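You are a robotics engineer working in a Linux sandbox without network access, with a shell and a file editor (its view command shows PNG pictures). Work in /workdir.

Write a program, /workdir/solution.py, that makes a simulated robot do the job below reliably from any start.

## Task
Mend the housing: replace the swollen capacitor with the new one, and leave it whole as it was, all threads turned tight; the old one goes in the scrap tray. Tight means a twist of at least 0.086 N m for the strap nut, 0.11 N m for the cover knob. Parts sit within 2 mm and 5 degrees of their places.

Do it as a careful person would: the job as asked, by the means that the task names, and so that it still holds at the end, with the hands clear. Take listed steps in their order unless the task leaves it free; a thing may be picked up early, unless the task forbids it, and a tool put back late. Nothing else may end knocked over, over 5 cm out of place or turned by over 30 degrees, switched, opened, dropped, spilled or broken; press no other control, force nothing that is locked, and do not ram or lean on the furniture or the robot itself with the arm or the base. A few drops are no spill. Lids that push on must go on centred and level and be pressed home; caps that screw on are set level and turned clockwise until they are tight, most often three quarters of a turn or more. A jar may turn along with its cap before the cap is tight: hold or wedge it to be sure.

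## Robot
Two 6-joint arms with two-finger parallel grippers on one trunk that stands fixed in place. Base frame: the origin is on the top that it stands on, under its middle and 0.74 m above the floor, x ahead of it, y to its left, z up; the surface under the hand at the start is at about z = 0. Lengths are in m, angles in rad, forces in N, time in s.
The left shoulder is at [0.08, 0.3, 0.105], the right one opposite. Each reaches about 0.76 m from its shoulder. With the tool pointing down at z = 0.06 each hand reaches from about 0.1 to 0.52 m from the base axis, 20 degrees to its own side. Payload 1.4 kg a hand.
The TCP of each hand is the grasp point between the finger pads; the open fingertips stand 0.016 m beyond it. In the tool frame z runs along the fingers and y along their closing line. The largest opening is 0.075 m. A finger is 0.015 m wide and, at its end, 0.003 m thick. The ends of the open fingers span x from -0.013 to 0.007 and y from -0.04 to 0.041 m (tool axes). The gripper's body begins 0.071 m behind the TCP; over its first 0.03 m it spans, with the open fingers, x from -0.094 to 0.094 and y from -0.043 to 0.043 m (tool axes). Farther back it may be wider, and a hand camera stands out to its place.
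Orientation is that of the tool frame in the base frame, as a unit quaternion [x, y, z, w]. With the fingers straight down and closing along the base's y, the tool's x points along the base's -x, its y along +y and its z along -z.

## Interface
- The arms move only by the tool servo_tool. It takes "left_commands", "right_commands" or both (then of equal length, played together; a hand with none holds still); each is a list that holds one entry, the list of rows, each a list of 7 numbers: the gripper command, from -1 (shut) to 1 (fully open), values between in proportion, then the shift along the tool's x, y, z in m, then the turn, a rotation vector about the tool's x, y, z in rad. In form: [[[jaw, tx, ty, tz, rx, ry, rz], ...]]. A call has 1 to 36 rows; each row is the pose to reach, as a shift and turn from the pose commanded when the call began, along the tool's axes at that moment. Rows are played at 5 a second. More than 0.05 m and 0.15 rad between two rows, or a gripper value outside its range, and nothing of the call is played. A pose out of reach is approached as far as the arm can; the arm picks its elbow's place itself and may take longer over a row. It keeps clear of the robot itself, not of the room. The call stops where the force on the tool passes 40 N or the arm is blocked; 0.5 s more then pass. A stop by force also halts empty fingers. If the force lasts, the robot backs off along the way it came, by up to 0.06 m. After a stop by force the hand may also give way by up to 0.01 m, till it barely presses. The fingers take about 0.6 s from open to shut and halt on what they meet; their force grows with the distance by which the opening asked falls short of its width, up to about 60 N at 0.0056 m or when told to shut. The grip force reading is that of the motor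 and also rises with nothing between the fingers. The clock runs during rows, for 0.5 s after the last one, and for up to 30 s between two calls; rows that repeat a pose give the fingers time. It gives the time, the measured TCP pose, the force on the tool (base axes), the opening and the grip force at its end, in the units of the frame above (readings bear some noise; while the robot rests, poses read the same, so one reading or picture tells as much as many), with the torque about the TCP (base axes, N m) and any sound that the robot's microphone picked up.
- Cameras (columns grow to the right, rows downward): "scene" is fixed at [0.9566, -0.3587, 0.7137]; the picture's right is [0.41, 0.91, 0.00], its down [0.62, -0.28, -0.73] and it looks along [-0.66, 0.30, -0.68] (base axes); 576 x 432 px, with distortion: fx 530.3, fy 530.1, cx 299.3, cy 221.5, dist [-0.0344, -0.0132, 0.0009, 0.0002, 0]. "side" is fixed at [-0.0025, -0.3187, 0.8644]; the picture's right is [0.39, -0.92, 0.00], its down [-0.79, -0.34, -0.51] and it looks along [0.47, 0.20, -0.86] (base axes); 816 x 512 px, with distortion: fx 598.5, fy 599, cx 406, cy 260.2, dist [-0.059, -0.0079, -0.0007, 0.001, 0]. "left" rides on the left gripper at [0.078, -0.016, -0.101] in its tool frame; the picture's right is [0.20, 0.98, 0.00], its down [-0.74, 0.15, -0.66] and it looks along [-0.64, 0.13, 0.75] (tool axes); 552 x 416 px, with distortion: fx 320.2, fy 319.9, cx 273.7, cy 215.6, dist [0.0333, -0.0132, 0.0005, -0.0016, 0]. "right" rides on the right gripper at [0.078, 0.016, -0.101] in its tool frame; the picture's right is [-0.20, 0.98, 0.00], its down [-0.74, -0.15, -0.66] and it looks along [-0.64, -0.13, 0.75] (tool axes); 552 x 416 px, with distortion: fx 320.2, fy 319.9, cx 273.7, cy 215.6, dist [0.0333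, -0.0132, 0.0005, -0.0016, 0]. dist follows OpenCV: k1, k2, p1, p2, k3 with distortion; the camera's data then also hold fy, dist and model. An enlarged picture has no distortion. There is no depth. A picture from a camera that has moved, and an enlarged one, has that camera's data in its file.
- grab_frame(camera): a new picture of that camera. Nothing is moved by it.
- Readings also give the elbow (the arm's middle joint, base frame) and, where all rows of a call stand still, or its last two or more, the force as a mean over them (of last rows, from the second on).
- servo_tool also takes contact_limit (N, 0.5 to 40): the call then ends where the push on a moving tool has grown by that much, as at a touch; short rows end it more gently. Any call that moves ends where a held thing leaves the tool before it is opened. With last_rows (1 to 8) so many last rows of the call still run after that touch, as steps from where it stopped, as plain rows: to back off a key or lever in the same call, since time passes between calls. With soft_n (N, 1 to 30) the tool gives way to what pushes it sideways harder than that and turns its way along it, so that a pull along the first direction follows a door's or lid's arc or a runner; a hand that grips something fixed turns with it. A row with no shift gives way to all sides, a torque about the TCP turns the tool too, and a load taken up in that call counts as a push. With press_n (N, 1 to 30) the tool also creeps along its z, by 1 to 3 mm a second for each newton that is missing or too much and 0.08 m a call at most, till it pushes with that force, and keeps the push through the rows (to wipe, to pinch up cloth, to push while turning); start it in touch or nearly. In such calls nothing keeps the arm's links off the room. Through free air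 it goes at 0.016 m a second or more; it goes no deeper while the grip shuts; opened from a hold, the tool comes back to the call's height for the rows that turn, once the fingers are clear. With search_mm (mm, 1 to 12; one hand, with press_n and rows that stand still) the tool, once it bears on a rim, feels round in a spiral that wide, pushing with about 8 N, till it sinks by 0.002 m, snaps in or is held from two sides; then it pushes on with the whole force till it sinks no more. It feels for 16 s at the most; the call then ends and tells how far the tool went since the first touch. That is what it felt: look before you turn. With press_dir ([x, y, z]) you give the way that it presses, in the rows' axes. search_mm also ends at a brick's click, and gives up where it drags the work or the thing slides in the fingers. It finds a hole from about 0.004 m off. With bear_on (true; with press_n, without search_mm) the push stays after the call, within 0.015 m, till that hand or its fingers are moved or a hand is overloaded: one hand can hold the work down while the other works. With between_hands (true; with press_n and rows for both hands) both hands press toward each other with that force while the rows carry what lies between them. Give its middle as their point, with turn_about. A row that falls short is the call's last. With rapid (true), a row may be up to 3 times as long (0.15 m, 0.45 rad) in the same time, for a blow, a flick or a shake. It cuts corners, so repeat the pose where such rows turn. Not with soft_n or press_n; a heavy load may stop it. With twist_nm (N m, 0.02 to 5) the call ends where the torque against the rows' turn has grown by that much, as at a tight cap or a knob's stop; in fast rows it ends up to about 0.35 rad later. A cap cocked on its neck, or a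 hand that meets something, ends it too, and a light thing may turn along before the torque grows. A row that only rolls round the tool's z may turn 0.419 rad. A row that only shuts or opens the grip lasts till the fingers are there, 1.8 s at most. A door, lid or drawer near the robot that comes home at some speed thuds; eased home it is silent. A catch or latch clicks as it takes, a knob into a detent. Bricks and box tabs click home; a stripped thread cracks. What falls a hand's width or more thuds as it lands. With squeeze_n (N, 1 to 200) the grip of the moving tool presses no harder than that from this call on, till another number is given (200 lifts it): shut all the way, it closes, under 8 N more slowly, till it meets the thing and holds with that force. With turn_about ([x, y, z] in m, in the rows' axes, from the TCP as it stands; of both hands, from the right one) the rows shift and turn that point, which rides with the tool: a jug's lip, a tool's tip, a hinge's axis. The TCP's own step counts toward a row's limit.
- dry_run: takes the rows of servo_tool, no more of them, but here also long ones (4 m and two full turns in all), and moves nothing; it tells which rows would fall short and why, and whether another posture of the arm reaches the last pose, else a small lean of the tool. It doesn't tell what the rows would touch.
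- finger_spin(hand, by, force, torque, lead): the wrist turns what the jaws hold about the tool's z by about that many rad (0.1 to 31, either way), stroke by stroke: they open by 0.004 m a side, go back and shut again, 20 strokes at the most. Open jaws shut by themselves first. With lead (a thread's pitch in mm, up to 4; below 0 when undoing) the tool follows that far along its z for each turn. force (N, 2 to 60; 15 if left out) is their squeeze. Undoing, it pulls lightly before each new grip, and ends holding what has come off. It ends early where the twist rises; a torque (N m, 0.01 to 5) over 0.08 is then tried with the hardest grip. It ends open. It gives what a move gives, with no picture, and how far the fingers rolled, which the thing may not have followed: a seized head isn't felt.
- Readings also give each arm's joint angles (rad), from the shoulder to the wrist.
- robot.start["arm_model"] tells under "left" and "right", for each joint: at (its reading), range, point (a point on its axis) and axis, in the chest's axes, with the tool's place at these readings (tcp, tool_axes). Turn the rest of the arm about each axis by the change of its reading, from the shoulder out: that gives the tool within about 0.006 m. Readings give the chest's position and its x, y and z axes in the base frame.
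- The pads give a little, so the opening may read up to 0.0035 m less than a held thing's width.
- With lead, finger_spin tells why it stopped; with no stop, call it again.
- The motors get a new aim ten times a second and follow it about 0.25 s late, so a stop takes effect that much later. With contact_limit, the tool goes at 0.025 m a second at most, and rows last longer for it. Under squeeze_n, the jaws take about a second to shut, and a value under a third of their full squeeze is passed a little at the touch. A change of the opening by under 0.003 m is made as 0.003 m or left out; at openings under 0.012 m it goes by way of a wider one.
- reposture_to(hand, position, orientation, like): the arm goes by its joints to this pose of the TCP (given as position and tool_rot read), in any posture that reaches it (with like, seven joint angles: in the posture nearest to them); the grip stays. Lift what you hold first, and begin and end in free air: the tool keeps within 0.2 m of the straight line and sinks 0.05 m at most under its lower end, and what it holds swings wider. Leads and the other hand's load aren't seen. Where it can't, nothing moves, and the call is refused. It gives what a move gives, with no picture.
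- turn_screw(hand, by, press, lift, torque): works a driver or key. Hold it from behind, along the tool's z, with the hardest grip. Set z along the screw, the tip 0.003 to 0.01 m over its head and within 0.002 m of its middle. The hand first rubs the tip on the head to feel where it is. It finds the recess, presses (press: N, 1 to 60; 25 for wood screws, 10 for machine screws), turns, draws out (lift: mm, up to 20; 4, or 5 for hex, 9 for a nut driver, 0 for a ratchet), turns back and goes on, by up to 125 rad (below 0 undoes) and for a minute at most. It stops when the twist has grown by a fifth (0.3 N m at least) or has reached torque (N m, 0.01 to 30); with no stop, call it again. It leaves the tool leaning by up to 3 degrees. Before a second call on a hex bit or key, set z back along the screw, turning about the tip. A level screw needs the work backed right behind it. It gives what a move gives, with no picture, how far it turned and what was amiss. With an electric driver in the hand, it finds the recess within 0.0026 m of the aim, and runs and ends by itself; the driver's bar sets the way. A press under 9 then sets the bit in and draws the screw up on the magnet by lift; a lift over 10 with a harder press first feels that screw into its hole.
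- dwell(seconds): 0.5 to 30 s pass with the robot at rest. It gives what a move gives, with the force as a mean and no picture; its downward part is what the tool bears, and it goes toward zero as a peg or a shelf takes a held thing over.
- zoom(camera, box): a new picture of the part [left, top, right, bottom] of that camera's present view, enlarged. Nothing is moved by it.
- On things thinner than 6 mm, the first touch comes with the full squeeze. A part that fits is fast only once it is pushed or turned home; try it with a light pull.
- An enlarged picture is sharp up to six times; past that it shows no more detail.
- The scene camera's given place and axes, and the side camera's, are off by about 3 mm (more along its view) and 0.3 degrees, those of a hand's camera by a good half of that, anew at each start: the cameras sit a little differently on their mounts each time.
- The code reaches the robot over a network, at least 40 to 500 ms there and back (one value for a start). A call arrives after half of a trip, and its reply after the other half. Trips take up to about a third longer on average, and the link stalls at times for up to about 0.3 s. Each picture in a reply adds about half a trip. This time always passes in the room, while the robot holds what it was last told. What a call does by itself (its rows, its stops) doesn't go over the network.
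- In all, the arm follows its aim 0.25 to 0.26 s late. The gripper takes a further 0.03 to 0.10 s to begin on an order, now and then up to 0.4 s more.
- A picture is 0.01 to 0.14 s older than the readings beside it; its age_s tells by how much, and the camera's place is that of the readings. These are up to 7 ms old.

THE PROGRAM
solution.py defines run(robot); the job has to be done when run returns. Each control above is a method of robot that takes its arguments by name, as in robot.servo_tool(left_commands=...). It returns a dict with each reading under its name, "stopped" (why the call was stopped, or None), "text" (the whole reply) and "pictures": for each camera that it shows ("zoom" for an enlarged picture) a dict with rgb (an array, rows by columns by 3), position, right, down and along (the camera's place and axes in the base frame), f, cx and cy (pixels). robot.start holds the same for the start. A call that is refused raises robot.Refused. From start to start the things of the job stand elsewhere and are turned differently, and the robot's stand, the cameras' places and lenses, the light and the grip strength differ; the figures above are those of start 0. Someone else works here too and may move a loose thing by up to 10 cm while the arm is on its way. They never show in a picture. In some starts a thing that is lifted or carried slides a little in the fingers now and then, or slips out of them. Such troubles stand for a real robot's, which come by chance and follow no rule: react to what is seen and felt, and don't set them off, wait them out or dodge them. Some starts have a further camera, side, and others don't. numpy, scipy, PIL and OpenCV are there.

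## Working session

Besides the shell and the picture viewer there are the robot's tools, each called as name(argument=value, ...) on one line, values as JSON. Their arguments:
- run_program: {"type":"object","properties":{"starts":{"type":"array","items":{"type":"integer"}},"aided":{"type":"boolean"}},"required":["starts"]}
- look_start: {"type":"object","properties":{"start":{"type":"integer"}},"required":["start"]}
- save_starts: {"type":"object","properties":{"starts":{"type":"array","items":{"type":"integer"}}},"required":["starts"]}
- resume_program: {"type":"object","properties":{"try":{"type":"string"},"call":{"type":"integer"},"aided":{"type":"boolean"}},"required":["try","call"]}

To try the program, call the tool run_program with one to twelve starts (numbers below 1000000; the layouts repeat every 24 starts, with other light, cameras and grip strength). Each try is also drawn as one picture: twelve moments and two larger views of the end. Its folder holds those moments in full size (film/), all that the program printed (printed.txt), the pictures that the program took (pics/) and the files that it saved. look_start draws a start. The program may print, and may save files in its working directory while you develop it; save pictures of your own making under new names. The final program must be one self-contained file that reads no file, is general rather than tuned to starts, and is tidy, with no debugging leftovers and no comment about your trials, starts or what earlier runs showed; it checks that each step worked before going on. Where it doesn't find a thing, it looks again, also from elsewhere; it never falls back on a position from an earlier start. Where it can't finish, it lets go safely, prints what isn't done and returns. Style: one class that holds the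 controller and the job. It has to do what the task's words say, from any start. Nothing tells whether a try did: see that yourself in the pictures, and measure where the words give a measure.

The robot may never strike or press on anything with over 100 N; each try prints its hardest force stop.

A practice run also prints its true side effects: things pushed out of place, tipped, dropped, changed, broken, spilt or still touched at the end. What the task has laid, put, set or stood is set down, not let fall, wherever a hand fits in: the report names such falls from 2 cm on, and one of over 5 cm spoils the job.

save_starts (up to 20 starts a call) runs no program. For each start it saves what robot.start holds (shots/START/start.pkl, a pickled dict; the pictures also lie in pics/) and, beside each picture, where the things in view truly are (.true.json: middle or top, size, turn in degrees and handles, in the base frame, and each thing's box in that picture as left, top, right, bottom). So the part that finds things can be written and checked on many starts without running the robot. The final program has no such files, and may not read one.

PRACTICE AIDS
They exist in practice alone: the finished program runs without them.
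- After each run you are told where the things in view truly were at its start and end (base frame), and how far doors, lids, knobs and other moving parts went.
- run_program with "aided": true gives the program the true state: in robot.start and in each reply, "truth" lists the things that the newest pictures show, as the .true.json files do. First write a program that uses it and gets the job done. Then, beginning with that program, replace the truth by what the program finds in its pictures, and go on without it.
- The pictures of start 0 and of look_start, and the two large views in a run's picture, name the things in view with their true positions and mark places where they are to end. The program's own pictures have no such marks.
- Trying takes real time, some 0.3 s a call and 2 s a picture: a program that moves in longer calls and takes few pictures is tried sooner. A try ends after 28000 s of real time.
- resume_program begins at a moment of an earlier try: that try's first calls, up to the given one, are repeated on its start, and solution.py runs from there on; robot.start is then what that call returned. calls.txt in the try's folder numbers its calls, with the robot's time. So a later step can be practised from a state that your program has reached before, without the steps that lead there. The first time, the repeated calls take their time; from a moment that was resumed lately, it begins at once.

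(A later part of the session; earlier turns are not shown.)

```bash
cd /workdir && cat src/g_find.py; sed -n 274,290p src/h_skills.py
```

```text
    # -------------------------------------------------------------- looking

    def look(self, point=None, radius=None):
        """A view from the hand, enlarged to this radius round a point if one is given, with the fingers masked."""
        side, lens = self.arm.side, self.arm.lens
        if point is None:
            picture = self.robot.grab_frame(camera=side)["pictures"][side]
        else:
            lens.pose = self.tool() @ self.camera_mount()
            half = max(radius * lens.focal[0] / np.linalg.norm(point - lens.pose[:3, 3]), lens.size[1] / 12)
            half = np.minimum(half * lens.size / lens.size[1], lens.size / 2)
            middle = np.clip(project(lens, point), half, lens.size - half)
            picture = self.robot.zoom(camera=side, box=[int(round(value)) for value in np.r_[middle - half, middle + half]])["pictures"]["zoom"]
        view = make_view(picture)
        view.q, view.sense, view.gap = self.joints(), self.arm.sense, self.gap()
        view.read = view.pose @ inverse(self.arm.mount)
        self.place_view(view)
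        for solid in finger_solids(view.gap):
            paint(view, view.blind, carry(view.tool, solid), 0.011 * view.focal[0])
        return view

    def place_view(self, view):
        view.tool = self.true_pose(view.q, view.read, view.sense)
        view.pose = view.tool @ self.camera_mount()

    def room_views(self):
        """A new view from each fixed camera, with the robot and the leaflet masked."""
        robot = MAST + [(place, 0.7 * size) for arm in self.arms.values() for place, size in self.links(arm)]
        cameras = [camera for camera in ("scene", "side") if camera in self.robot.start["pictures"]]
        return [masked(make_view(self.robot.grab_frame(camera=camera)["pictures"][camera]), robot) for camera in cameras]

    def without_decoys(self, view, thing):
        """The view with the leaflet and the other things of this one's colour masked."""
        others = [other for other in self.things.values() if other is not thing and other.sure and other.holder != "hand"
                  and other.kind.colour in (None, thing.kind.colour) and not (other.holder == "housing" and self.closed() and other.name != "knob")]
        return masked(view, [(place, size + 0.004) for other in others for place, size in self.solids(other)[:1 if other.kind is LEAFLET else None]])

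    def closed(self):
        return "cover" not in self.things or self.things["cover"].holder == "housing"

    def find_camera(self):
        """Find from the outline of the open fingers where the camera sits on the hand."""
        view = self.look(self.tool()[:3, 3], 0.045)
        view.pose, view.blind = self.arm.mount, np.zeros_like(view.blind)
        shape = finger_outline(view.gap)
        place, _ = slide_shape(view, shape, np.eye(4), 5 * MM)
        fit = fit_shape([view], shape, place, np.r_[[3 * MM] * 3, [1e-5] * 3], np.array([2, 1, 0.6, 0.5]) * MM, np.eye(4))
        if fit.support > 0.7:
            self.arm.lens_shift = -fit.place[:3, 3]
        return fit.support > 0.7

    def map_table(self, views):
        """Map the table's top: the convex outline of the even wood that these views show joined to the things on it."""
        side = int(len(self.cells) ** 0.5)
        marks = np.array([self.middle(thing)[:2] for thing in self.things.values()] + [(0, 0)])
        nearest = np.linalg.norm(self.cells[:, None, :2] - marks, axis=2).min(1)
        top = self.bare | (nearest < 0.04)
        for view in views:
            grey = cv2.GaussianBlur(view.image.mean(-1), (0, 0), 1)
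            even = np.hypot(*np.gradient(grey)) < 0.028
            wood = spot_values(view, cv2.medianBlur(tint(view, "wood"), 5) * even, self.cells, np.zeros((1, 2))) > 0.7
            wood = cv2.morphologyEx(wood.reshape(side, side).astype(np.uint8), cv2.MORPH_OPEN, np.ones((7, 7), np.uint8))
            regions = cv2.connectedComponents(wood, connectivity=4)[1].ravel()
            top |= np.isin(regions, regions[(nearest < 0.1) & (regions > 0)])
        hull = cv2.convexHull(cv2.findNonZero(top.reshape(side, side).astype(np.uint8)))
        self.bare = cv2.fillConvexPoly(np.zeros((side, side), np.uint8), hull, 1).ravel() > 0

    def survey(self, views):
        """Look in these views for the things that have not been found yet; gives the names of those still missing."""
        things = self.things
        for name, kind in (("housing", HOUSING), ("leaflet", LEAFLET), ("tray", TRAY), ("new capacitor", CAPACITOR), ("board", BOARD)):
            if name in things:
                continue
            thing = new_thing(name, kind, sure=kind not in (CAPACITOR, BOARD))
            seen = [self.without_decoys(view, thing) for view in views]
            if kind is LEAFLET and "housing" in things:
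                thing.local = find_leaflet(views, self.middle(things["housing"]))
            elif kind is CAPACITOR:
                thing.local = next((pose(point) for point, score in find_patches(seen, kind) if score > 0.4), None)
            elif kind is BOARD and "new capacitor" in things:
                thing.local = find_flat(seen, kind, self.middle(things["new capacitor"]), 0.16)
            elif kind in (HOUSING, TRAY):
                thing.local = find_flat(seen, kind)
            if thing.local is not None:
                things[name] = thing
        return [name for name in ("housing", "leaflet", "tray", "new capacitor") if name not in things]

    def sight_housing(self, reach=4 * MM, view=None):
        """Look at the housing and correct the arm by it; tells whether it is within reach of where it should be."""
        place, closed = self.housing(), self.closed()
        view = view or self.look(place[:3, 3] + 0.045 * EZ, 0.08 + reach)
        view = masked(view, [(at, size + 0.002) for at, size in self.solids(self.held)] if self.held else [])
        shape = closed_outline if closed else open_outline([name for name, thing in self.things.items() if thing.holder == "housing"])
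        spread, reaches = np.r_[[0.01] * 3, 0.04, 0.04, 0.1], np.array([4 if closed else 3, 2, 1, 0.8]) * MM
        fit = fit_shape([view], shape, slide_shape(view, shape, place, reach)[0], spread, reaches)
        if not closed and (not self.yaw_known or fit.support < 0.7 and reach > 0.02):
            fit = recognise(view, shape, [place @ upright(CENTRE, yaw) for yaw in np.arange(0, 2 * np.pi, 5 * DEG)], reach, spread, reaches)
        if fit.support < (0.55 if closed else 0.7) or fit.count < 60:
            return False
        change = difference(fit.place, place)
        if not (closed or self.yaw_known):
            self.move_housing(upright(place[:3, 3], heading(fit.place[:3, 0])))
            cover = self.things["cover"]
            cover.seat = inverse(self.housing()) @ place @ cover.seat
            self.yaw_known = True
        elif len(self.sightings) > 4 and (np.linalg.norm(change[:2]) > 5 * MM or abs(change[5]) > 4 * DEG):
            self.move_housing(fit.place)
        self.note(view, fit.place, fit.information)
        return True

    def scan_housing(self, views):
        """Take the housing to stand where its rim shows best in these views."""
        place, shape = self.housing(), closed_outline if self.closed() else rim_outline
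        fits = [scan(self.without_decoys(view, self.things["housing"]), shape, place, 0.12) for view in views]
        fit = max(fits, key=lambda entry: entry.support * (entry.count > 60))
        if fit.support > 0.6 and fit.count > 60:
            self.move_housing(upright(fit.place[:3, 3], heading(place[:3, 0])))

    def check_housing(self):
        """Make sure of the housing's place, and find it again if it has been moved."""
        if self.sight_housing() or self.sight_housing(0.025):
            return
        housing = self.things["housing"]
        housing.sure = False
        raise Mishap("the housing is not where it was")

    def sight(self, thing, reach=0.012):
        """Look at a thing on the table and take up its place; tells whether it is still there, or hidden."""
        place, kind = self.place(thing), thing.kind
        view = self.look(self.middle(thing), kind.size.max() * 0.6 + 0.008 + reach / 2)
        rise = min(0.06 * kind.size.max(), 0.003)
        spread = np.r_[0.008, 0.008, rise, 1e-3, 1e-3, 0.1] if self.standing(thing) else np.r_[0.006, 0.006, 0.004, 0.04, 0.04, 0.06]
        fit = track(view, self.showing(thing), place, reach, spread)
        if fit.count <= 25:
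            return True
        if fit.support < 0.85 and kind is not COVER:
            other = find_posture(view, kind, self.middle(thing))
            fit = other if other.support > fit.support + 0.1 and self.plausible(view, kind, other, 0.6) else fit
        if not self.plausible(view, kind, fit):
            return False
        self.adopt(thing, fit.place)
        return True

    def adopt(self, thing, place):
        """Take it that a thing lies on the table as it was seen."""
        place = aligned(thing.kind, place, thing.local)
        thing.local = upright(place[:3, 3], heading(place[:3, 0])) if place[2, 2] > 0.985 else place

    def showing(self, thing):
        """The shape of a thing on the table, less what its neighbours hide."""
        middle, kind = self.middle(thing)[None], thing.kind
        near = [solid for solid in self.obstacles(thing) if kind.size.min() * 0.6 < distances(middle, solid)[0] < 0.1]
        return screened(kind.outline, self.place(thing), near)

    def plausible(self, view, kind, fit, share=0.0):
        """Whether a fit has enough edges, with this share of its outline in view, and the thing's colour within them."""
        place, size = kind.solids[-1]
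        pixels = project(view, carry(fit.place, skin((place, 0.7 * size), size.max() / 4)))
        seen = in_sight(view, pixels)
        whole = len(kind.outline(carry(inverse(fit.place), view.pose[:3, 3])))
        coloured = kind is COVER or seen.any() and sample(tint(view, kind.colour), pixels[seen]).mean() > 0.15
        return fit.support > 0.65 and fit.count > share * whole and coloured

    def sight_held(self):
        """See how the thing lies in the fingers, keeping to how it was taken unless another way fits far better; tells whether that is clear."""
        thing, kind = self.held, self.held.kind
        view = self.look(self.middle(thing), kind.size.max() * 0.6 + 0.012)
        view.pose, pads = self.camera_mount(), np.array([0, 0, 0.01])
        firm = np.r_[2 * MM, 0.6 * MM, MM, 0.002, 0.002 if kind is COVER else 0.03, 0.005]
        loose = np.r_[4 * MM, 1.5 * MM, 4 * MM, 0.08, 0.12, 0.08]
        fit = track(view, kind.outline, thing.local, 0.005, firm if thing.square else loose)
        best, square, least = fit.support, thing.square, 0.5 if kind is COVER else 0.6
        skews = [CENTRE] + [0.25 * sign * axis for axis in (EX, EZ) for sign in (1, -1)]
        for skew, turn in product(skews, (0, 0.15, -0.15, 0.35, -0.35, 0.6, -0.6)) if best < (least + 0.1 if square else 0.85) else ():
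            place = pose(pads, rot(EY * turn) @ rot(skew)) @ pose(-pads) @ thing.local
            start = slide_shape(view, kind.outline, place, 0.012)[0]
            other = fit_shape([view], kind.outline, start, loose, np.array([3, 2, 1, 0.6]) * MM, place)
            change = difference(other.place @ inverse(thing.local) @ pose(pads), pose(pads))
            merit = other.support - 0.1 * thing.square - 0.2 * np.linalg.norm(change[3:]) - 8 * np.linalg.norm(change[:3])
            if merit > best and other.count > 20:
                fit, best, square = other, merit, False
        if fit.support > least:
            thing.local = fit.place
            thing.square = square or np.linalg.norm(difference(squared(kind, fit.place), fit.place)[3:]) < 3 * DEG
        return fit.support > least

    def sight_seated(self, thing):
        """How a part lies over its seat: its height and its tilt. One that is not there is taken to have fallen."""
        self.check_housing()
        kind, place = thing.kind, shifted(self.home(thing), thing.raised * EZ)
        view = self.look(carry(place, kind.middle), kind.size.max() * 0.6 + 0.012)
        fit = track(view, self.showing(thing), place, 0.006, np.r_[0.3 * MM, 0.3 * MM, 4 * MM, 0.02, 0.02, 0.02])
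        if fit.count > 25 and not self.plausible(view, kind, fit):
            self.lose(thing)
            raise Mishap(f"the {thing.name} is not in its place")
        return fit.place[2, 3] - self.home(thing)[2, 3], np.arccos(min(fit.place[2, 2], 1))

    def sight_flat(self, thing, view, reach, point=None):
        """Take up the place of the tray or the board from a view of the hand, and correct the arm by it."""
        place = self.place(thing) if point is None else upright(point)
        turns = [place @ upright(CENTRE, yaw) for yaw in np.arange(0, np.pi, 9 * DEG)]
        fit = recognise(view, thing.kind.outline, turns, reach, np.r_[0.01, 0.01, 0.005, 0.02, 0.02, 0.1], np.array([6, 4, 2, 1.5]) * MM)
        if fit.support < 0.6 or fit.count < 60:
            return False
        thing.local, thing.sure = flattened(self.note(view, fit.place, fit.information, flat=True)), True
        return True

    def patches(self, thing, view, point, reach):
        """Places near a point at which the view shows the thing's colour."""
        return [foot for foot, _ in find_patches([self.without_decoys(view, thing)], thing.kind, point, reach, self.obstacles(thing))]

    def spot(self, thing, point):
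        """Look for a thing, lying in any way, round this point."""
        kind, wide, board = thing.kind, self.look(), self.things.get("board")
        if board and np.linalg.norm(self.middle(board) - point) < 0.13:
            self.sight_flat(board, wide, 0.025)
        if kind is TRAY:
            return any(self.sight_flat(thing, wide, 0.04, foot) for foot in self.patches(thing, wide, point, 0.14)[:3])
        if kind is COVER:
            fit = scan(masked(wide, self.solids(self.things["housing"])[:1]), kind.outline, upright(point), 0.12)
            if self.plausible(wide, kind, fit, 0.5):
                self.adopt(thing, fit.place)
            return self.plausible(wide, kind, fit, 0.5)
        for foot in self.patches(thing, wide, point, 0.14)[:3]:
            if np.linalg.norm((foot - point)[:2]) > 0.035 and self.approach(self.vantages(foot + 0.01 * EZ, 0.1)) is not None:
                point = foot
                foot = next(iter(self.patches(thing, self.look(), foot, 0.025)), foot)
            if self.make_out(thing, foot + kind.middle[2] * EZ):
                return True
        return False

    def make_out(self, thing, middle):
        """Look closely at how a part lies about this point; tells whether it is there."""
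        kind, fits = thing.kind, []
        while len(fits) < 2 and not (fits and fits[0].support > 0.9):
            view = self.look(middle, kind.size.max() * 0.6 + 0.02)
            fit = find_posture(view, kind, middle)
            if not self.plausible(view, kind, fit, 0.6):
                break
            fits.append(fit)
            middle = carry(fit.place, kind.middle)
        if fits:
            self.adopt(thing, max(fits, key=lambda entry: entry.support).place)
        return bool(fits)

    def clues(self, thing):
        """Places at which to look for a thing, the likeliest first."""
        last = self.middle(thing) * (1, 1, 0)
        yield last
        for region in ((last, 0.2), ((0.15, 0), 0.7)):
            views = [self.without_decoys(view, thing) for view in self.room_views()]
            yield from (point * (1, 1, 0) for point, _ in find_patches(views, thing.kind, *region, self.obstacles(thing))[:2])
        yield from (last + 0.1 * level(turn) for turn in np.arange(6) * np.pi / 3)

    def locate(self, thing):
        """Find a thing on the table with the hand's camera, wherever it has got to."""
        if not self.held:
            self.set_jaw(WIDE)
        for point in self.clues(thing):
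            vantages = self.vantages(point + 0.01 * EZ, 0.13 if thing.kind.size.max() > 0.1 else 0.1)
            if self.approach(vantages) is not None and self.spot(thing, point):
                thing.sure = True
                return
        raise Unfinished(f"the {thing.name} cannot be found")
        tray = self.things["tray"]
        offsets = sorted(([x, y, 0.004] for x in np.linspace(-0.032, 0.032, 5) for y in np.linspace(-0.022, 0.022, 3)), key=np.linalg.norm)
        walls = self.solids(tray)[1:]

        def plan(grip, opening):
            for tilt in np.arange(0, 1.3, 0.15):
                up = np.cos(tilt) * EZ + np.sin(tilt) * unit(-grip[:3, 0] * (1, 1, 0))
                for goal in self.landings(thing, grip, up, carry(self.place(tray), offsets), opening, 0.006):
                    if clearance(carry(goal @ inverse(grip), thing.kind.skin), walls) > 0.008:
                        yield goal
        return plan

    def seat(self, thing, aim, rests):
        """Lower the held part onto its seat, feeling round for it; aim gives the part's place, rests whether it has got there."""
        kind = thing.kind
        over = (kind.entry + 0.006) * EZ
        self.travel(shifted(aim() @ inverse(thing.local), over + 0.002 * EZ))
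```

```bash
cd /workdir && cat src/f_plan.py; cat tmp/ed.py
```

```text
    # -------------------------------------------------------------- planning moves

    def place(self, thing):
        frames = {"table": lambda: np.eye(4), "housing": self.housing, "hand": self.tool}
        return frames[thing.holder]() @ thing.local

    def middle(self, thing):
        return carry(self.place(thing), thing.kind.middle)

    def home(self, thing):
        return self.housing() @ thing.seat

    def solids(self, thing, place=None):
        place = self.place(thing) if place is None else place
        return [(place @ local, size) for local, size in thing.kind.solids]

    def foot(self, arm):
        x, y, _ = arm.points[0] / MM
        return [brick(x, y, 80, 200, 0, 12), drum(x, y, 68, 0, 160)]

    def links(self, arm):
        return [(pose(point), np.array([LINK])) for point in link_points(chain(arm, self.joints(arm))[1])]

    def obstacles(self, ignored=None):
        """All that the working arm has to keep clear of; its own foot comes first."""
        idle = next(arm for arm in self.arms.values() if arm is not self.arm)
        hand = [(self.read_pose(idle) @ place, size) for place, size in (brick(-5, 0, 215, 140, -160, -35), brick(-20, 0, 85, 120, -35, 25))]
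        mast = [(place, size + 0.015) for place, size in MAST]
        things = [thing for thing in self.things.values() if thing.holder != "hand" and thing is not ignored]
        return self.foot(self.arm) + self.foot(idle) + self.links(idle) + hand + mast + [solid for thing in things for solid in self.solids(thing)]

    def hand_points(self, opening):
        return self.arm.skin[:, :3] + self.arm.skin[:, 3:] * EY * opening / 2

    def room(self, q, points, solids):
        """At this posture, how far these points of the hand and the arm's links stay from the solids and from the table."""
        tool, joints, _ = self.true_chain(q)
        points = carry(tool, points)
        return np.array([min(clearance(points, solids), clearance(link_points(joints), solids[2:], LINK + 0.03) - LINK), points[:, 2].min()])

    def access(self, goal, lift, opening, solids, margin, floor=2.5 * MM, elbow=0.0):
        """Whether the hand can come to goal in a straight line from this shift off it, with the elbow bent by at least this much."""
        points, need = self.hand_points(opening), (margin, floor)
        at_goal = carry(goal, points)
        q = self.joints_for(goal) if at_goal[:, 2].min() >= floor and clearance(at_goal, solids, margin) >= margin else None
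        if q is None or q[2] < elbow:
            return False
        path = self.straight(shifted(goal, lift), 0.015, goal, q, 0.03)
        if path is None or any(np.abs(step - posture).max() < 0.2 for step in path for posture in self.barred):
            return False
        return all((self.room(step, points, solids) >= need).all() for step in [q] + path)

    def within_reach(self, goal):
        """The goal, drawn in by the few millimetres that bring it and the way to it within the arm's reach."""
        options = (shifted(goal, -step * level(self.outward(goal[:3, 3]))) for step in np.arange(0, 0.011, 0.002))
        return next((option for option in options if self.straight(option, margin=0.02)), goal)

    def steepest(self, point, roll=0.0):
        """The most upright pose in which the hand comfortably reaches a point, or None."""
        out = self.outward(point)
        goals = (tool_down(point, out + roll, lean, out) for lean in np.arange(0, 1.5, 0.1))
        return next((goal for goal in goals if self.joints_for(goal, margin=0.06) is not None), None)

    def detours(self, q):
        """Postures that lie above this one or nearer to the arm's base."""
        tool = self.true_chain(q)[0]
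        point, out = tool[:3, 3], self.outward(tool[:3, 3])
        roll, base, radius = np.clip(wrap(facing(tool) - out), -1.8, 1.8), self.arm.points[0] * (1, 1, 0), self.reach(point)
        places = [(radius, point[2] + 0.05, roll), (min(radius, 0.5), 0.16, roll), (min(radius, 0.45), 0.23, roll), (0.25, 0.2, roll),
                  (0.3, 0.3, roll), (0.28, 0.42, roll), (0.15, 0.17, roll), (0.15, 0.17, np.copysign(1.5, roll)), (0.14, 0.24, 0)]
        goals = [self.steepest(base + distance * level(out) + height * EZ, turn) for distance, height, turn in places]
        goals += [shifted(tool, shift) for shift in (0.03 * EZ, 0.08 * EZ, 0.03 * EZ - 0.06 * level(out))]
        postures = [self.joints_for(goal) for goal in goals if goal is not None]
        return [posture for posture in postures if posture is not None]

    def route(self, goal, margin):
        """Joint readings along a way to this pose that keeps this margin from everything, or None."""
        start, end, solids, points = self.joints(), self.joints_for(goal, margin=0.01), self.obstacles(), self.hand_points(self.gap())
        if end is None:
            return None
        if self.held:
            points = np.vstack([points, carry(self.held.local, self.held.kind.skin)])
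        ends = [(self.true_chain(q)[0][:3, 3], self.room(q, points, solids) - MM) for q in (start, end)]

        def free(q):
            tip = self.true_chain(q)[0][:3, 3]
            need = np.min([room + 0.25 * max(0, np.linalg.norm(tip - at) - 0.035) for at, room in ends] + [(margin, 0.025)], axis=0)
            return (self.room(q, points, solids) >= need).all()

        @cache
        def clear(a, b):
            return all(map(free, np.linspace(nodes[a], nodes[b], 3 * len(self.sweep(nodes[a], nodes[b])) + 1)[1:]))

        nodes = np.array([start, end])
        if not clear(0, 1):
            nodes = np.array([start, end, *filter(free, self.detours(start) + self.detours(end))])
        lengths = np.linalg.norm((nodes[:, None] - nodes) * (1, 1, 1, 1, 1, 0.5), axis=2) + 0.05
        while (before := dijkstra(lengths, indices=0, return_predecessors=True)[1])[1] >= 0:
            legs = [(before[1], 1)]
            while legs[0][0]:
                legs.insert(0, (before[legs[0][0]], legs[0][0]))
            blocked = next((leg for leg in legs if not clear(*leg)), None)
            if blocked is None:
                return [q for a, b in legs for q in self.sweep(nodes[a], nodes[b]) + [nodes[b]]][:-1]
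            lengths[blocked] = np.inf
        return None

    def travel(self, goal):
        if self.approach([goal]) is None:
            raise Mishap("there is no clear way for the arm")

    def approach(self, goals, off=None):
        """Go to the first of these poses to which there is a clear way, or to the shift off(pose) from it; gives that pose or None."""
        for margin, options in zip((0.016, 0.007), tee(islice(goals, 8))):
            for goal in options:
                path = self.route(shifted(goal, off(goal)) if off else goal, margin)
                if path is not None:
                    self.play(path)
                    return goal
        return None

    def unscreened(self, goal, point, solids):
        """Whether the hand's camera, in this pose, has a clear view of a point past these solids."""
        return clearance(np.linspace(point, carry(goal, self.arm.mount[:3, 3]), 14)[2:], solids) > 0.012

    def vantages(self, point, distance, rolls=ROLLS):
        """Poses from which the hand's camera looks down on a point from beyond the fingertips, the best first."""
        out, solids, options = self.outward(point), self.obstacles(), []
        for roll in rolls:
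            for lean in np.arange(0.0, 1.3, 0.12):
                goal = tool_down(point, out + roll, lean, out) @ pose((-0.005, 0, -distance))
                if self.access(goal, CENTRE, WIDE, solids, 0.02) and carry(goal, self.hand_points(WIDE))[:, 2].min() > 0.035:
                    steepness = unit((goal @ self.arm.mount)[:3, 3] - point)[2]
                    options.append((steepness - 0.06 * abs(roll) + 0.4 * self.unscreened(goal, point, solids), goal))
                    break
        return [goal for _, goal in sorted(options, key=lambda option: -option[0])]

    def depth_within(self, region):
        """For each cell of the table, how far it lies inside a region of cells."""
        return cv2.distanceTransform(region.reshape(int(len(region) ** 0.5), -1).astype(np.uint8), cv2.DIST_L2, 5).ravel() * 0.005

    def workspace(self):
        """The cells of the table from which the hand can take things: in its reach, and not behind the mast."""
        base, span = self.arm.points[0] * (1, 1, 0), self.reach(self.cells)
        rays = self.cells - base
        nearest = base + (rays @ -base / (span ** 2 + 1e-9)).clip(0, 1)[:, None] * rays
        return (np.linalg.norm(nearest, axis=1) > 0.1) & (self.reach(self.cells * (1, -1, 1)) > 0.12) & (span > 0.1) & (span < 0.57)

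    def spots(self, thing, near):
        """Bare places on the table where this thing can be left, the handiest first."""
        room = self.depth_within(self.bare)
        radius, span = np.linalg.norm(thing.kind.size[:2]) / 2 if thing.kind.period else thing.kind.size[0] / 2, self.reach(self.cells)
        usable = (room > radius + 0.012) & (span > 0.15) & (span < 0.5)
        points, room, span = self.cells[usable], room[usable], span[usable]
        for solid in self.obstacles(thing) + [solid for name, (_, solids) in self.reserved.items() if name != thing.name for solid in solids]:
            room = np.min([room] + [distances(points + height * EZ, solid) for height in (0.002, 0.02, 0.07)], axis=0)
        room -= radius
        scores = 2 * room.clip(max=0.045) - np.linalg.norm(points - near * (1, 1, 0), axis=1) - 2 * (np.abs(span - 0.3) - 0.06).clip(0)
        scores += 1.5 * self.depth_within(self.workspace())[usable].clip(max=0.1)
        return points[peaks(points, np.where(room > 0.014, scores, -np.inf), 0.03, -np.inf, 40)] if len(points) else points

    def resting(self, thing, turn, spot):
        """The place in which the thing, turned this way, rests with its middle over a spot."""
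        middle = turn @ thing.kind.middle
        return pose(spot - np.r_[middle[:2], (thing.kind.skin @ turn[2]).min()], turn)

    def landings(self, thing, grip, up, spots, opening, margin=0.008):
        """Poses in which the hand can leave a thing that it holds at grip on these spots, with its own direction up pointing up."""
        solids, hand = self.obstacles(thing), raising(up) @ grip[:3, :3]
        keep_clear = [points for name, (points, _) in self.reserved.items() if name != thing.name and len(points)]
        for spot in spots:
            for roll in np.r_[ROLLS, 2.05, -2.05]:
                turn = rot(EZ * (self.outward(spot) + roll - facing(hand))) @ raising(up)
                place = self.resting(thing, turn, spot)
                if any(clearance(points, self.solids(thing, place)) < 0.012 for points in keep_clear):
                    break
                goal = place @ grip
                if self.access(goal, self.backing(goal), opening, solids, margin, 0):
                    yield goal

    def backing(self, goal):
        """The shift by which the hand draws back from a thing on the table."""
        return 0.042 * unit(EZ - 0.6 * goal[:3, 2])

    def holds(self, thing, place, leans=None):
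        """Poses in which the hand holds an upright thing as it has to for fitting it."""
        point = carry(place, thing.kind.hold * EZ)
        yaws = heading(place[:3, 1]) + np.array([0, np.pi]) if thing.kind.period else self.outward(point) + ROLLS
        return (tip_at(point, yaw, lean) for lean in leans or thing.kind.leans for yaw in yaws)

    def fits_seat(self, thing, goal, margin=0.2 * MM):
        """Whether the hand can bring the thing to its seat, or take it from there, in this pose."""
        kind = thing.kind
        return self.access(goal, (max(kind.entry + 0.008, HOVER) + kind.rest) * EZ, kind.opening, self.obstacles(thing), margin)

    def turning_range(self, thing):
        """The lean, and the first and last yaw, of the longest stroke round a thread that has room to spare at both its ends."""
        point = carry(self.home(thing), thing.kind.hold * EZ)
        yaws, best = self.outward(point) + np.linspace(-1.85, 1.85, 21), (0.5, None)
        for rank, lean in enumerate(thing.kind.leans):
            first = None
            for yaw in yaws:
                if self.fits_seat(thing, tip_at(point, yaw, lean), 3.5 * MM):
                    first = yaw if first is None else first
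                    best = max(best, (yaw - first - 0.3 * rank, (lean, first, yaw)), key=lambda entry: entry[0])
                elif not self.fits_seat(thing, tip_at(point, yaw, lean)):
                    first = None
            if best[0] > 3.4 - 0.3 * rank:
                break
        if best[1] is None:
            raise Unfinished(f"the hand has no room to turn the {thing.name}")
        return best[1]

    def rough_grips(self, thing):
        """Ways to pick up a thing as it lies: pose, width and opening, with those first that let the hand stand it up."""
        place, kind, middle = self.place(thing), thing.kind, self.middle(thing)
        point, down, options = carry(place, (kind.middle + kind.hold * EZ) / 2), -place[:3, 2], []
        if kind.period:
            axes = [(place[:3, k], kind.width if k == 0 else kind.size[k]) for k in range(3) if abs(place[2, k]) < 0.5]
        elif abs(down[2]) > 0.8:
            axes = [(level(self.outward(point) + turn), kind.width) for turn in np.arange(4) * np.pi / 4]
        else:
            axes = [(unit(np.cross(EZ, down)), kind.width), (down, kind.size[2])]
        skews, leans = np.array([0, 8, -8, 16, -16, 23, -23, 30, -30]) * DEG, np.array([0, 10, 20, 28, 34, 40, 45, 49, 51, 53, 56, 58]) * DEG
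        for (axis, width), side, skew, lean in product(axes, (1, -1), skews, leans):
            yaw = heading(axis) + side * np.pi / 2 + skew
            hand = rot(-level(yaw) * side * np.arcsin(axis[2]) / 2) @ tool_down(CENTRE, yaw, lean)[:3, :3]
            slant = np.arccos(hand[:, 2] @ down)
            cost = abs(slant - 39 * DEG) if slant < 42 * DEG else 0.5 + 0.3 * lean + 0.3 * (level(yaw) @ down < -0.7)
            cost = {1: abs(lean - 0.8), -1: abs(lean - 0.2)}.get(int(down[2] / 0.8), cost) + 2 * abs(skew)
            for rise, short in product((0.003, 0.006, 0.009), (0.0, 0.007)):
                tip = (middle if abs(axis @ down) > 0.8 else point) + rise * EZ - short * level(yaw)
                options.append((cost + 30 * rise + 80 * short, pose(tip - 0.009 * hand[:, 2], hand), width, min(WIDE, width + 0.016 + 0.025 * abs(skew))))
        return [option[1:] for option in sorted(options, key=lambda option: option[0])]
def sub(f,a,b,n=1):
    f='/workdir/src/'+[x for x in __import__('os').listdir('/workdir/src') if x.startswith(f)][0] if '/' not in f else f
    s=open(f).read(); assert s.count(a)>=1,(f,a); assert n==0 or s.count(a)==1,('many',f,a); open(f,'w').write(s.replace(a,b))
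def redef(f,name,text):
    """replace a method or function"""
    import re
    f='/workdir/src/'+[x for x in __import__('os').listdir('/workdir/src') if x.startswith(f)][0]
    s=open(f).read(); m=re.search(r'^( *)def %s\(.*?(?=^\1(?:def |# ---)|^[^ \n]|\Z)'%name,s[0:],re.S|re.M) if 0 else None
    L=s.split('\n'); i=[k for k,l in enumerate(L) if l.lstrip().startswith('def %s('%name) and len(l)-len(l.lstrip())<=4]; assert len(i)==1,(name,i); i=i[0]; ind=len(L[i])-len(L[i].lstrip()); k=i+1
    while k<len(L) and (not L[k].strip() or len(L[k])-len(L[k].lstrip())>ind): k+=1
    while not L[k-1].strip(): k-=1
    new=text.strip('\n').split('\n') if text.strip() else []
    if not new:
        while k<len(L)-1 and not L[k].strip(): k+=1
    open(f,'w').write('\n'.join(L[:i]+new+L[k:]))
```

```bash
cd /workdir && cat src/b_vision.py
```

```text
# ------------------------------------------------------------------ pictures

def make_view(picture):
    """A picture without distortion, with its camera's pose and lens."""
    rgb = picture["rgb"]
    focal = np.array([picture["f"], picture.get("fy", picture["f"])], float)
    centre = np.array([picture["cx"], picture["cy"]], float)
    if picture.get("dist") is not None:
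        lens = np.array([[focal[0], 0, centre[0]], [0, focal[1], centre[1]], [0, 0, 1]])
        rgb = cv2.undistort(rgb, lens, np.asarray(picture["dist"], float))
    axes = Rotation.from_matrix(np.array([picture["right"], picture["down"], picture["along"]]).T).as_matrix()
    image = cv2.GaussianBlur(np.log(rgb.astype(np.float32) + 16), (0, 0), 0.9)
    return SimpleNamespace(rgb=rgb, image=image, focal=focal, centre=centre, size=np.array(rgb.shape[1::-1]),
                           pose=pose(picture["position"], axes), blind=np.zeros(rgb.shape[:2], np.uint8))


def project(view, points):
    local = carry(inverse(view.pose), points)
    return local[..., :2] / np.maximum(local[..., 2:], 1e-4) * view.focal + view.centre


def back_project(view, pixels, height):
    """Where the rays through these pixels meet a level plane."""
    flat = (np.asarray(pixels, float) - view.centre) / view.focal
    rays = np.concatenate([flat, np.ones_like(flat[..., :1])], -1) @ view.pose[:3, :3].T
    return view.pose[:3, 3] + rays * ((height - view.pose[2, 3]) / np.minimum(rays[..., 2:], -1e-3))


def sample(image, pixels, method=cv2.INTER_LINEAR):
    grid = np.clip(pixels, -1e4, 1e4).astype(np.float32).reshape(len(pixels), -1, 2)
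    values = [cv2.remap(image, grid[k:k + 30000], None, method, borderMode=cv2.BORDER_REPLICATE) for k in range(0, len(grid), 30000)]
    return np.concatenate(values).reshape(pixels.shape[:-1] + image.shape[2:])


def in_sight(view, pixels, margin=4):
    inside = np.all((pixels > margin) & (pixels < view.size - 1 - margin), axis=-1)
    return inside & (sample(view.blind, pixels, cv2.INTER_NEAREST) == 0)


def paint(view, mask, points, grow=0):
    """Mark the convex outline of these points in a mask of the view."""
    hull = cv2.convexHull(np.clip(project(view, points), -2e4, 2e4).round().astype(np.int32))
    cv2.fillConvexPoly(mask, hull, 1)
    if grow >= 1:
        cv2.polylines(mask, [hull], True, 1, int(2 * grow))


# An outline is an array of rows: point, tangent, outward direction, polarity (1: brighter outside, 0: either).

def edge(start, end, outward, polarity=0, spacing=1.5 * MM):
    start, end = np.asarray(start, float), np.asarray(end, float)
    count = max(2, int(np.linalg.norm(end - start) / spacing + 0.37))
    points = start + (end - start) * (np.arange(count)[:, None] + 0.5) / count
    return np.c_[points, np.tile(np.r_[unit(end - start), unit(outward), polarity], (count, 1))]


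def ring(centre, radius, eye, count, polarity=0, side="all", rounding=0.0):
    """A level circle: all of it, its 'near' or 'far' half, or the 'brow' of a rounded upper edge."""
    angles = (np.arange(count) + 0.5) / count * 2 * np.pi
    out = np.c_[np.cos(angles), np.sin(angles), 0 * angles]
    along = np.cross(EZ, out)
    points = np.asarray(centre, float) + radius * out
    sight = unit(eye - points)
    toward = (sight * out).sum(1)
    if side == "brow":
        out = unit(np.cross(along, sight))
        points = points + rounding * out
    keep = {"all": toward > -2, "near": toward > 0.04, "far": toward < -0.04, "brow": toward < 0.0}[side]
    return np.c_[points, along, out, np.full(count, polarity)][keep]


def flanks(centre, radius, low, high, eye, polarity=0, spacing=1.5 * MM):
    """The two sides of an upright cylinder."""
    offset = eye[:2] - centre[:2]
    if np.linalg.norm(offset) < 1.05 * radius:
        return np.zeros((0, 10))
    spread = np.arccos(radius / np.linalg.norm(offset))
    sides = [level(heading(offset) + sign * spread) for sign in (1, -1)]
    foot = np.r_[centre[:2], 0]
    return np.vstack([edge(foot + radius * out + low * EZ, foot + radius * out + high * EZ, out, polarity, spacing) for out in sides])


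def barrel(radius, low, high, eye, count, rounding=0.0):
    """An upright cylinder whose upper edge may be rounded."""
    parts = [flanks(np.zeros(3), radius, low + 0.5 * MM, high - rounding - 0.5 * MM, eye, 0, MM)]
    for height, up, soft in ((low, -1, 0.0), (high, 1, rounding)):
        rim = ring(EZ * (height - up * soft), radius - soft, eye, count)
        sight = unit(eye - rim[:, :3])
        side, end = (sight * rim[:, 6:9]).sum(1) > 0, up * sight[:, 2] > 0
        out = unit(np.cross(rim[:, 3:6], sight))
        rim[:, 6:9] = out * np.where((out * (rim[:, 6:9] + up * EZ)).sum(1) < 0, -1, 1)[:, None]
        rim[:, :3] += soft * rim[:, 6:9]
        parts.append(rim[side != end if soft else side | end])
    return np.vstack(parts)


def oblong(centre, length, width, corner, spacing=MM):
    """The straight sides of a level rectangle, short of its corners."""
    sides = [(sign * across * breadth / 2, along * (span / 2 - corner))
             for along, across, span, breadth in ((EX, EY, length, width), (EY, EX, width, length)) for sign in (1, -1)]
    return np.vstack([edge(centre + out - reach, centre + out + reach, out, 0, spacing) for out, reach in sides])


def block(place, size, eye, polarity=0, rounding=0.0, creases=False, spacing=1.5 * MM):
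    """The contour of a box with rounded edges, centred at place; with creases, also the edges between seen faces."""
    half, local = np.asarray(size) / 2, carry(inverse(place), eye)
    parts = [np.zeros((0, 10))]
    for along in range(3):
        for signs in ((1, 1), (1, -1), (-1, 1), (-1, -1)):
            faces = np.delete(np.eye(3), along, 0) * np.array(signs)[:, None]
            middle, reach = faces.sum(0) * (half - rounding), np.eye(3)[along] * (half[along] - rounding - 0.5 * MM)
            seen = faces @ (local - middle) > 0
            if seen.sum() == 1:
                out = unit(np.cross(reach, local - middle))
                out *= np.sign(out @ faces.sum(0))
                parts.append(edge(middle + rounding * out - reach, middle + rounding * out + reach, out, polarity, spacing))
            elif seen.all() and creases:
                out = unit(faces.sum(0))
                parts.append(edge(middle + rounding * out - reach, middle + rounding * out + reach, faces[0] - faces[1], 0, spacing))
    return placed(place, np.vstack(parts))


def placed(place, outline):
    return np.c_[carry(place, outline[:, :3]), outline[:, 3:6] @ place[:3, :3].T, outline[:, 6:9] @ place[:3, :3].T, outline[:, 9]]


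def unhidden(outline, eye, cylinders=(), boxes=()):
    """The part of an outline that no upright cylinder (x, y, radius, low, high) or box (place, size) hides."""
    points = outline[:, :3]
    rays = eye - points + 1e-9
    seen = np.ones(len(points), bool)
    for x, y, radius, low, high in cylinders:
        limits = np.sort((np.array([low, high]) - points[:, 2:]) / rays[:, 2:], axis=1).clip(0, 1)
        flat = points[:, :2] - (x, y)
        nearest = np.clip(-(flat * rays[:, :2]).sum(1) / (rays[:, :2] ** 2).sum(1), limits[:, 0], limits[:, 1])
        seen &= (limits[:, 1] <= limits[:, 0]) | (np.linalg.norm(flat + nearest[:, None] * rays[:, :2], axis=1) > radius)
    for place, size in boxes:
        local, turned = carry(inverse(place), points), rays @ place[:3, :3]
        limits = np.sort([(sign * np.asarray(size) / 2 - local) / turned for sign in (-1, 1)], axis=0)
        seen &= limits[0].max(1).clip(0, 1) >= limits[1].min(1).clip(0, 1)
    return outline[seen]


def trace(view, shape, place):
    """The visible points of a shape at this place, their pixels, their normals in the picture and polarities."""
    outline = shape(carry(inverse(place), view.pose[:3, 3]))
    points = carry(place, outline[:, :3])
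    pixels = project(view, points)
    along = project(view, points + 1e-4 * outline[:, 3:6] @ place[:3, :3].T) - pixels
    out = project(view, points + 1e-4 * outline[:, 6:9] @ place[:3, :3].T) - pixels
    normals = unit(along[:, ::-1] * (1, -1))
    normals *= np.where((normals * out).sum(1) < 0, -1, 1)[:, None]
    seen = in_sight(view, pixels) if len(pixels) else np.zeros(0, bool)
    return points[seen], pixels[seen], normals[seen], outline[seen, 9]


def edge_strength(slopes, polarity):
    """How clear an edge these colour slopes make, from 0 to 1."""
    size = np.sqrt((slopes ** 2).mean(-1))
    size = np.where(polarity * slopes.mean(-1) < 0, 0, size)
    return size / (size + 0.05)


def measure_edges(view, shape, place, reach):
    """For each point of the shape, how far the nearest clear edge lies (m), and how a nudge of the shape changes that."""
    points, pixels, normals, polarity = trace(view, shape, place)
    if len(points) < 3:
        return np.zeros((0, 6)), np.zeros(0), np.zeros(0), np.zeros(0)
    local = carry(inverse(view.pose), points)
    grain = local[:, 2] / view.focal[0]
    steps = np.arange(-1, 1.001, 1 / np.ceil(max(2.5, reach / np.median(grain)) * 1.5))
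    span = np.maximum(2.5, reach / grain)
    line = pixels[:, None] + (steps * span[:, None])[..., None] * normals[:, None]
    sideways = normals[:, None, ::-1] * (1, -1)
    profile = sum(sample(view.image, line + k * sideways, cv2.INTER_CUBIC) for k in (-2, -0.7, 0.7, 2)) / 4
    spacing = span * (steps[1] - steps[0])
    strength = edge_strength(np.gradient(profile, axis=1) / spacing[:, None, None], polarity[:, None])
    left, middle, right = strength[:, :-2], strength[:, 1:-1], strength[:, 2:]
    crests = np.where((middle >= left) & (middle > right), middle * (1 - 0.4 * steps[1:-1] ** 2), 0)
    rows, best = np.arange(len(points)), crests.argmax(1)
    left, middle, right = left[rows, best], middle[rows, best], right[rows, best]
    fine = np.clip(0.5 * (left - right) / np.minimum(left - 2 * middle + right, -1e-9), -0.5, 0.5)
    gaps = (steps[best + 1] * span + fine * spacing) * grain
    rates = np.c_[normals, -(normals * local[:, :2]).sum(1) / local[:, 2]] @ view.pose[:3, :3].T
    rates = np.c_[rates, np.cross(points - place[:3, 3], rates)]
    return rates, gaps, np.clip((crests[rows, best] - 0.15) / 0.3, 0, 1), grain


def fit_shape(views, shape, place, spread, reaches, prior=None):
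    """Refine a shape's place by the edges in these views; spread is the doubt about each of its six freedoms."""
    prior = place if prior is None else prior
    stiffness = np.diag(1 / np.square(spread))
    information, support, count = np.zeros((6, 6)), 0.0, 0
    for reach in reaches:
        rates, gaps, clarity, grain = map(np.concatenate, zip(*(measure_edges(view, shape, place, reach) for view in views)))
        count = len(gaps)
        if count < 6:
            break
        noise = np.hypot(np.hypot(0.4 * grain, 0.08 * MM), reach / 12)
        step = np.zeros(6)
        for tolerance in (8, 4, 2.5, 2, 2):
            agreement = 1 / (1 + ((gaps - rates @ step) / (tolerance * noise)) ** 2) ** 2
            weighted = rates.T * (clarity * agreement / noise ** 2) / 4
            information = weighted @ rates
            step = np.linalg.solve(information + stiffness, weighted @ gaps + stiffness @ difference(prior, place))
        place = nudged(place, step)
        support = (clarity * (np.abs(gaps - rates @ step) < 3 * noise)).mean()
    return SimpleNamespace(place=place, information=information, support=support, count=count)


def shift_scores(view, shape, place, shifts, blur=1.0):
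    """How well the shape's outline meets edges when it is moved in the picture by each of these pixel shifts."""
    _, pixels, normals, polarity = trace(view, shape, place)
    if len(pixels) < 6:
        return np.zeros(len(shifts))
    cache = view.__dict__.setdefault("slopes", {})
    if blur not in cache:
        soft = cv2.GaussianBlur(view.image, (0, 0), blur)
        cache[blur] = [cv2.Sobel(soft, cv2.CV_32F, dx, 1 - dx) * np.float32(np.hypot(1, blur) / 8) for dx in (1, 0)]
    moved = pixels[:, None] + shifts
    slopes = sum(sample(part, moved) * normals[:, k, None, None].astype(np.float32) for k, part in enumerate(cache[blur]))
    return edge_strength(slopes, polarity[:, None]).sum(0) / (len(pixels) + 10)


def slide_shape(view, shape, place, reach, count=12):
    """Slide a shape across the line of sight to where its outline meets the most edges; gives place and score."""
    grain = carry(inverse(view.pose), place[:3, 3])[2] / view.focal[0]
    steps = np.linspace(-1, 1, 2 * count + 1) * reach / grain
    shifts = np.stack(np.meshgrid(steps, steps), -1).reshape(-1, 2)
    scores = shift_scores(view, shape, place, shifts, max(1.0, round(0.5 * (steps[1] - steps[0]))))
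    return shifted(place, view.pose[:3, :2] @ shifts[scores.argmax()] * grain), scores.max()


def track(view, shape, place, reach, spread):
    """The best fit of a shape that lies within reach of this place."""
    reaches = np.array([2.5, 1.5, 1, 0.7]) * MM
    starts = [place] + [slide_shape(view, shape, place, share * reach)[0] for share in (1, 0.5)]
    return max((fit_shape([view], shape, start, spread, reaches, place) for start in starts), key=lambda fit: fit.support)


def recognise(view, shape, places, reach, spread, reaches):
    """The best fit of a shape that lies about as in one of these places."""
    slid = sorted((slide_shape(view, shape, place, reach, 8) + (place[2, 3],) for place in places), key=lambda entry: -entry[1])
    fits = []
    for place, _, height in slid[:6]:
        place = pose(back_project(view, project(view, place[:3, 3]), height), place[:3, :3])
        fits.append(fit_shape([view], shape, place, spread, reaches))
    return max(fits, key=lambda fit: fit.count * (fit.support - 0.6) if fit.support > 0.6 else fit.support - 0.6)


def scan(view, shape, place, reach):
    """The best fit of a large round thing that stands anywhere within reach of this place."""
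    places = [shifted(place, point) for point in lattice(CENTRE, reach, 0.04)]
    return recognise(view, shape, places, 0.03, np.r_[0.02, 0.02, 0.003, 1e-3, 1e-3, 1e-3], np.array([8, 5, 3, 2, 1.5]) * MM)


# Ranges of log(red / green), log(blue / green) and log brightness, all relative to the table's wood.
WOOD = np.array([0.11, -0.25])
COLOURS = {"wood": ((-0.045, 0.07), (-0.1, 0.07), (-0.38, 0.6)), "board": ((0.015, 0.1), (-0.13, -0.01), (-0.7, 0.1)),
           "brown": ((0.1, 0.35), (-0.27, 0.06), (-1.4, 0.1)), "brass": ((-0.2, 0.5), (-3, -0.28), (-3, 1)),
           "red": ((0.38, 3), (-0.7, 0.3), (-3, 1)), "blue": ((-3, -0.1), (0.3, 3), (-3, 1)),
           "soot": ((-0.2, 0.35), (-0.3, 0.3), (-3, -0.8))}


def tint(view, colour):
    """Which pixels have this colour."""
    if not hasattr(view, "tones"):
        tones = np.dstack([view.image[..., ::2] - view.image[..., 1:2], view.image.mean(-1)])
        wood = tones[(np.abs(tones[..., :2] - WOOD) < (0.08, 0.1)).all(-1) & (tones[..., 2] > 4.3)]
        wood = wood[wood[:, 2] >= np.percentile(wood[:, 2], 40)] if len(wood) > 5000 else np.array([[*WOOD, 5.1]])
        view.tones = tones - np.median(wood, axis=0)
    low, high = np.array(COLOURS[colour]).T
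    return ((view.tones > low) & (view.tones < high)).all(-1).astype(np.float32)


def spot_values(view, values, points, offsets):
    """The values at these offsets (m) across the line of sight from each point; 0 where they are not seen."""
    depth = carry(inverse(view.pose), points)[:, 2].clip(0.01)
    pixels = project(view, points)[:, None] + offsets * (view.focal[0] / depth)[:, None, None]
    seen = in_sight(view, pixels, 1) & (depth > 0.05)[:, None]
    return sample(values, pixels) * seen


def blob_scores(view, colour, points, inner, outer):
    """How well a patch of this colour, between the two radii in size, fits round each point."""
    circle = np.array([level(angle)[:2] for angle in np.arange(12) * np.pi / 6])
    offsets = np.vstack([circle[::2] * 0.45 * inner, circle * inner, circle * outer])
    values = cv2.blur(tint(view, colour), (3, 3)) - 0.15
    return spot_values(view, values, points, offsets) @ np.r_[[1 / 18] * 18, [-1 / 12] * 12]


def peaks(points, scores, apart, least, count):
    """The indices of the best scores whose points lie this far apart."""
    scores, found = scores.copy(), []
    while len(found) < count and scores.max() > least:
        found.append(scores.argmax())
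        scores[np.linalg.norm(points[:, :2] - points[found[-1], :2], axis=1) < apart] = -np.inf
    return found


def lattice(centre, reach, step):
    steps = np.arange(-reach, reach + step / 2, step)
    return np.stack(np.meshgrid(steps + centre[0], steps + centre[1], [0.0], indexing="ij"), -1).reshape(-1, 3)


def pattern_scores(view, marks, weights, points, yaws):
    """How well a pattern of dark and light marks fits the view, at each of these points and turns."""
    if not hasattr(view, "ink"):
        grey = view.image.mean(-1)
        paper = cv2.morphologyEx(grey, cv2.MORPH_CLOSE, np.ones((71, 71), np.uint8))
        view.ink = cv2.GaussianBlur(np.where(paper > np.percentile(grey, 90) - 0.7, ((paper - grey) / 0.8).clip(0, 1), 0.4) - 0.4, (0, 0), 2)
        view.ink = (view.ink * (view.blind == 0)).astype(np.float32)
    to_camera = inverse(view.pose)
    origins = carry(to_camera, points).astype(np.float32)
    scores = []
    for yaw in yaws:
        local = origins[:, None] + (marks @ (to_camera[:3, :3] @ rot(EZ * yaw)).T).astype(np.float32)
        pixels = local[..., :2] / local[..., 2:].clip(1e-3) * view.focal.astype(np.float32) + view.centre.astype(np.float32)
        scores.append(cv2.remap(view.ink, pixels.clip(-1e4, 1e4), None, cv2.INTER_LINEAR) @ weights)
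    return np.array(scores).T
```

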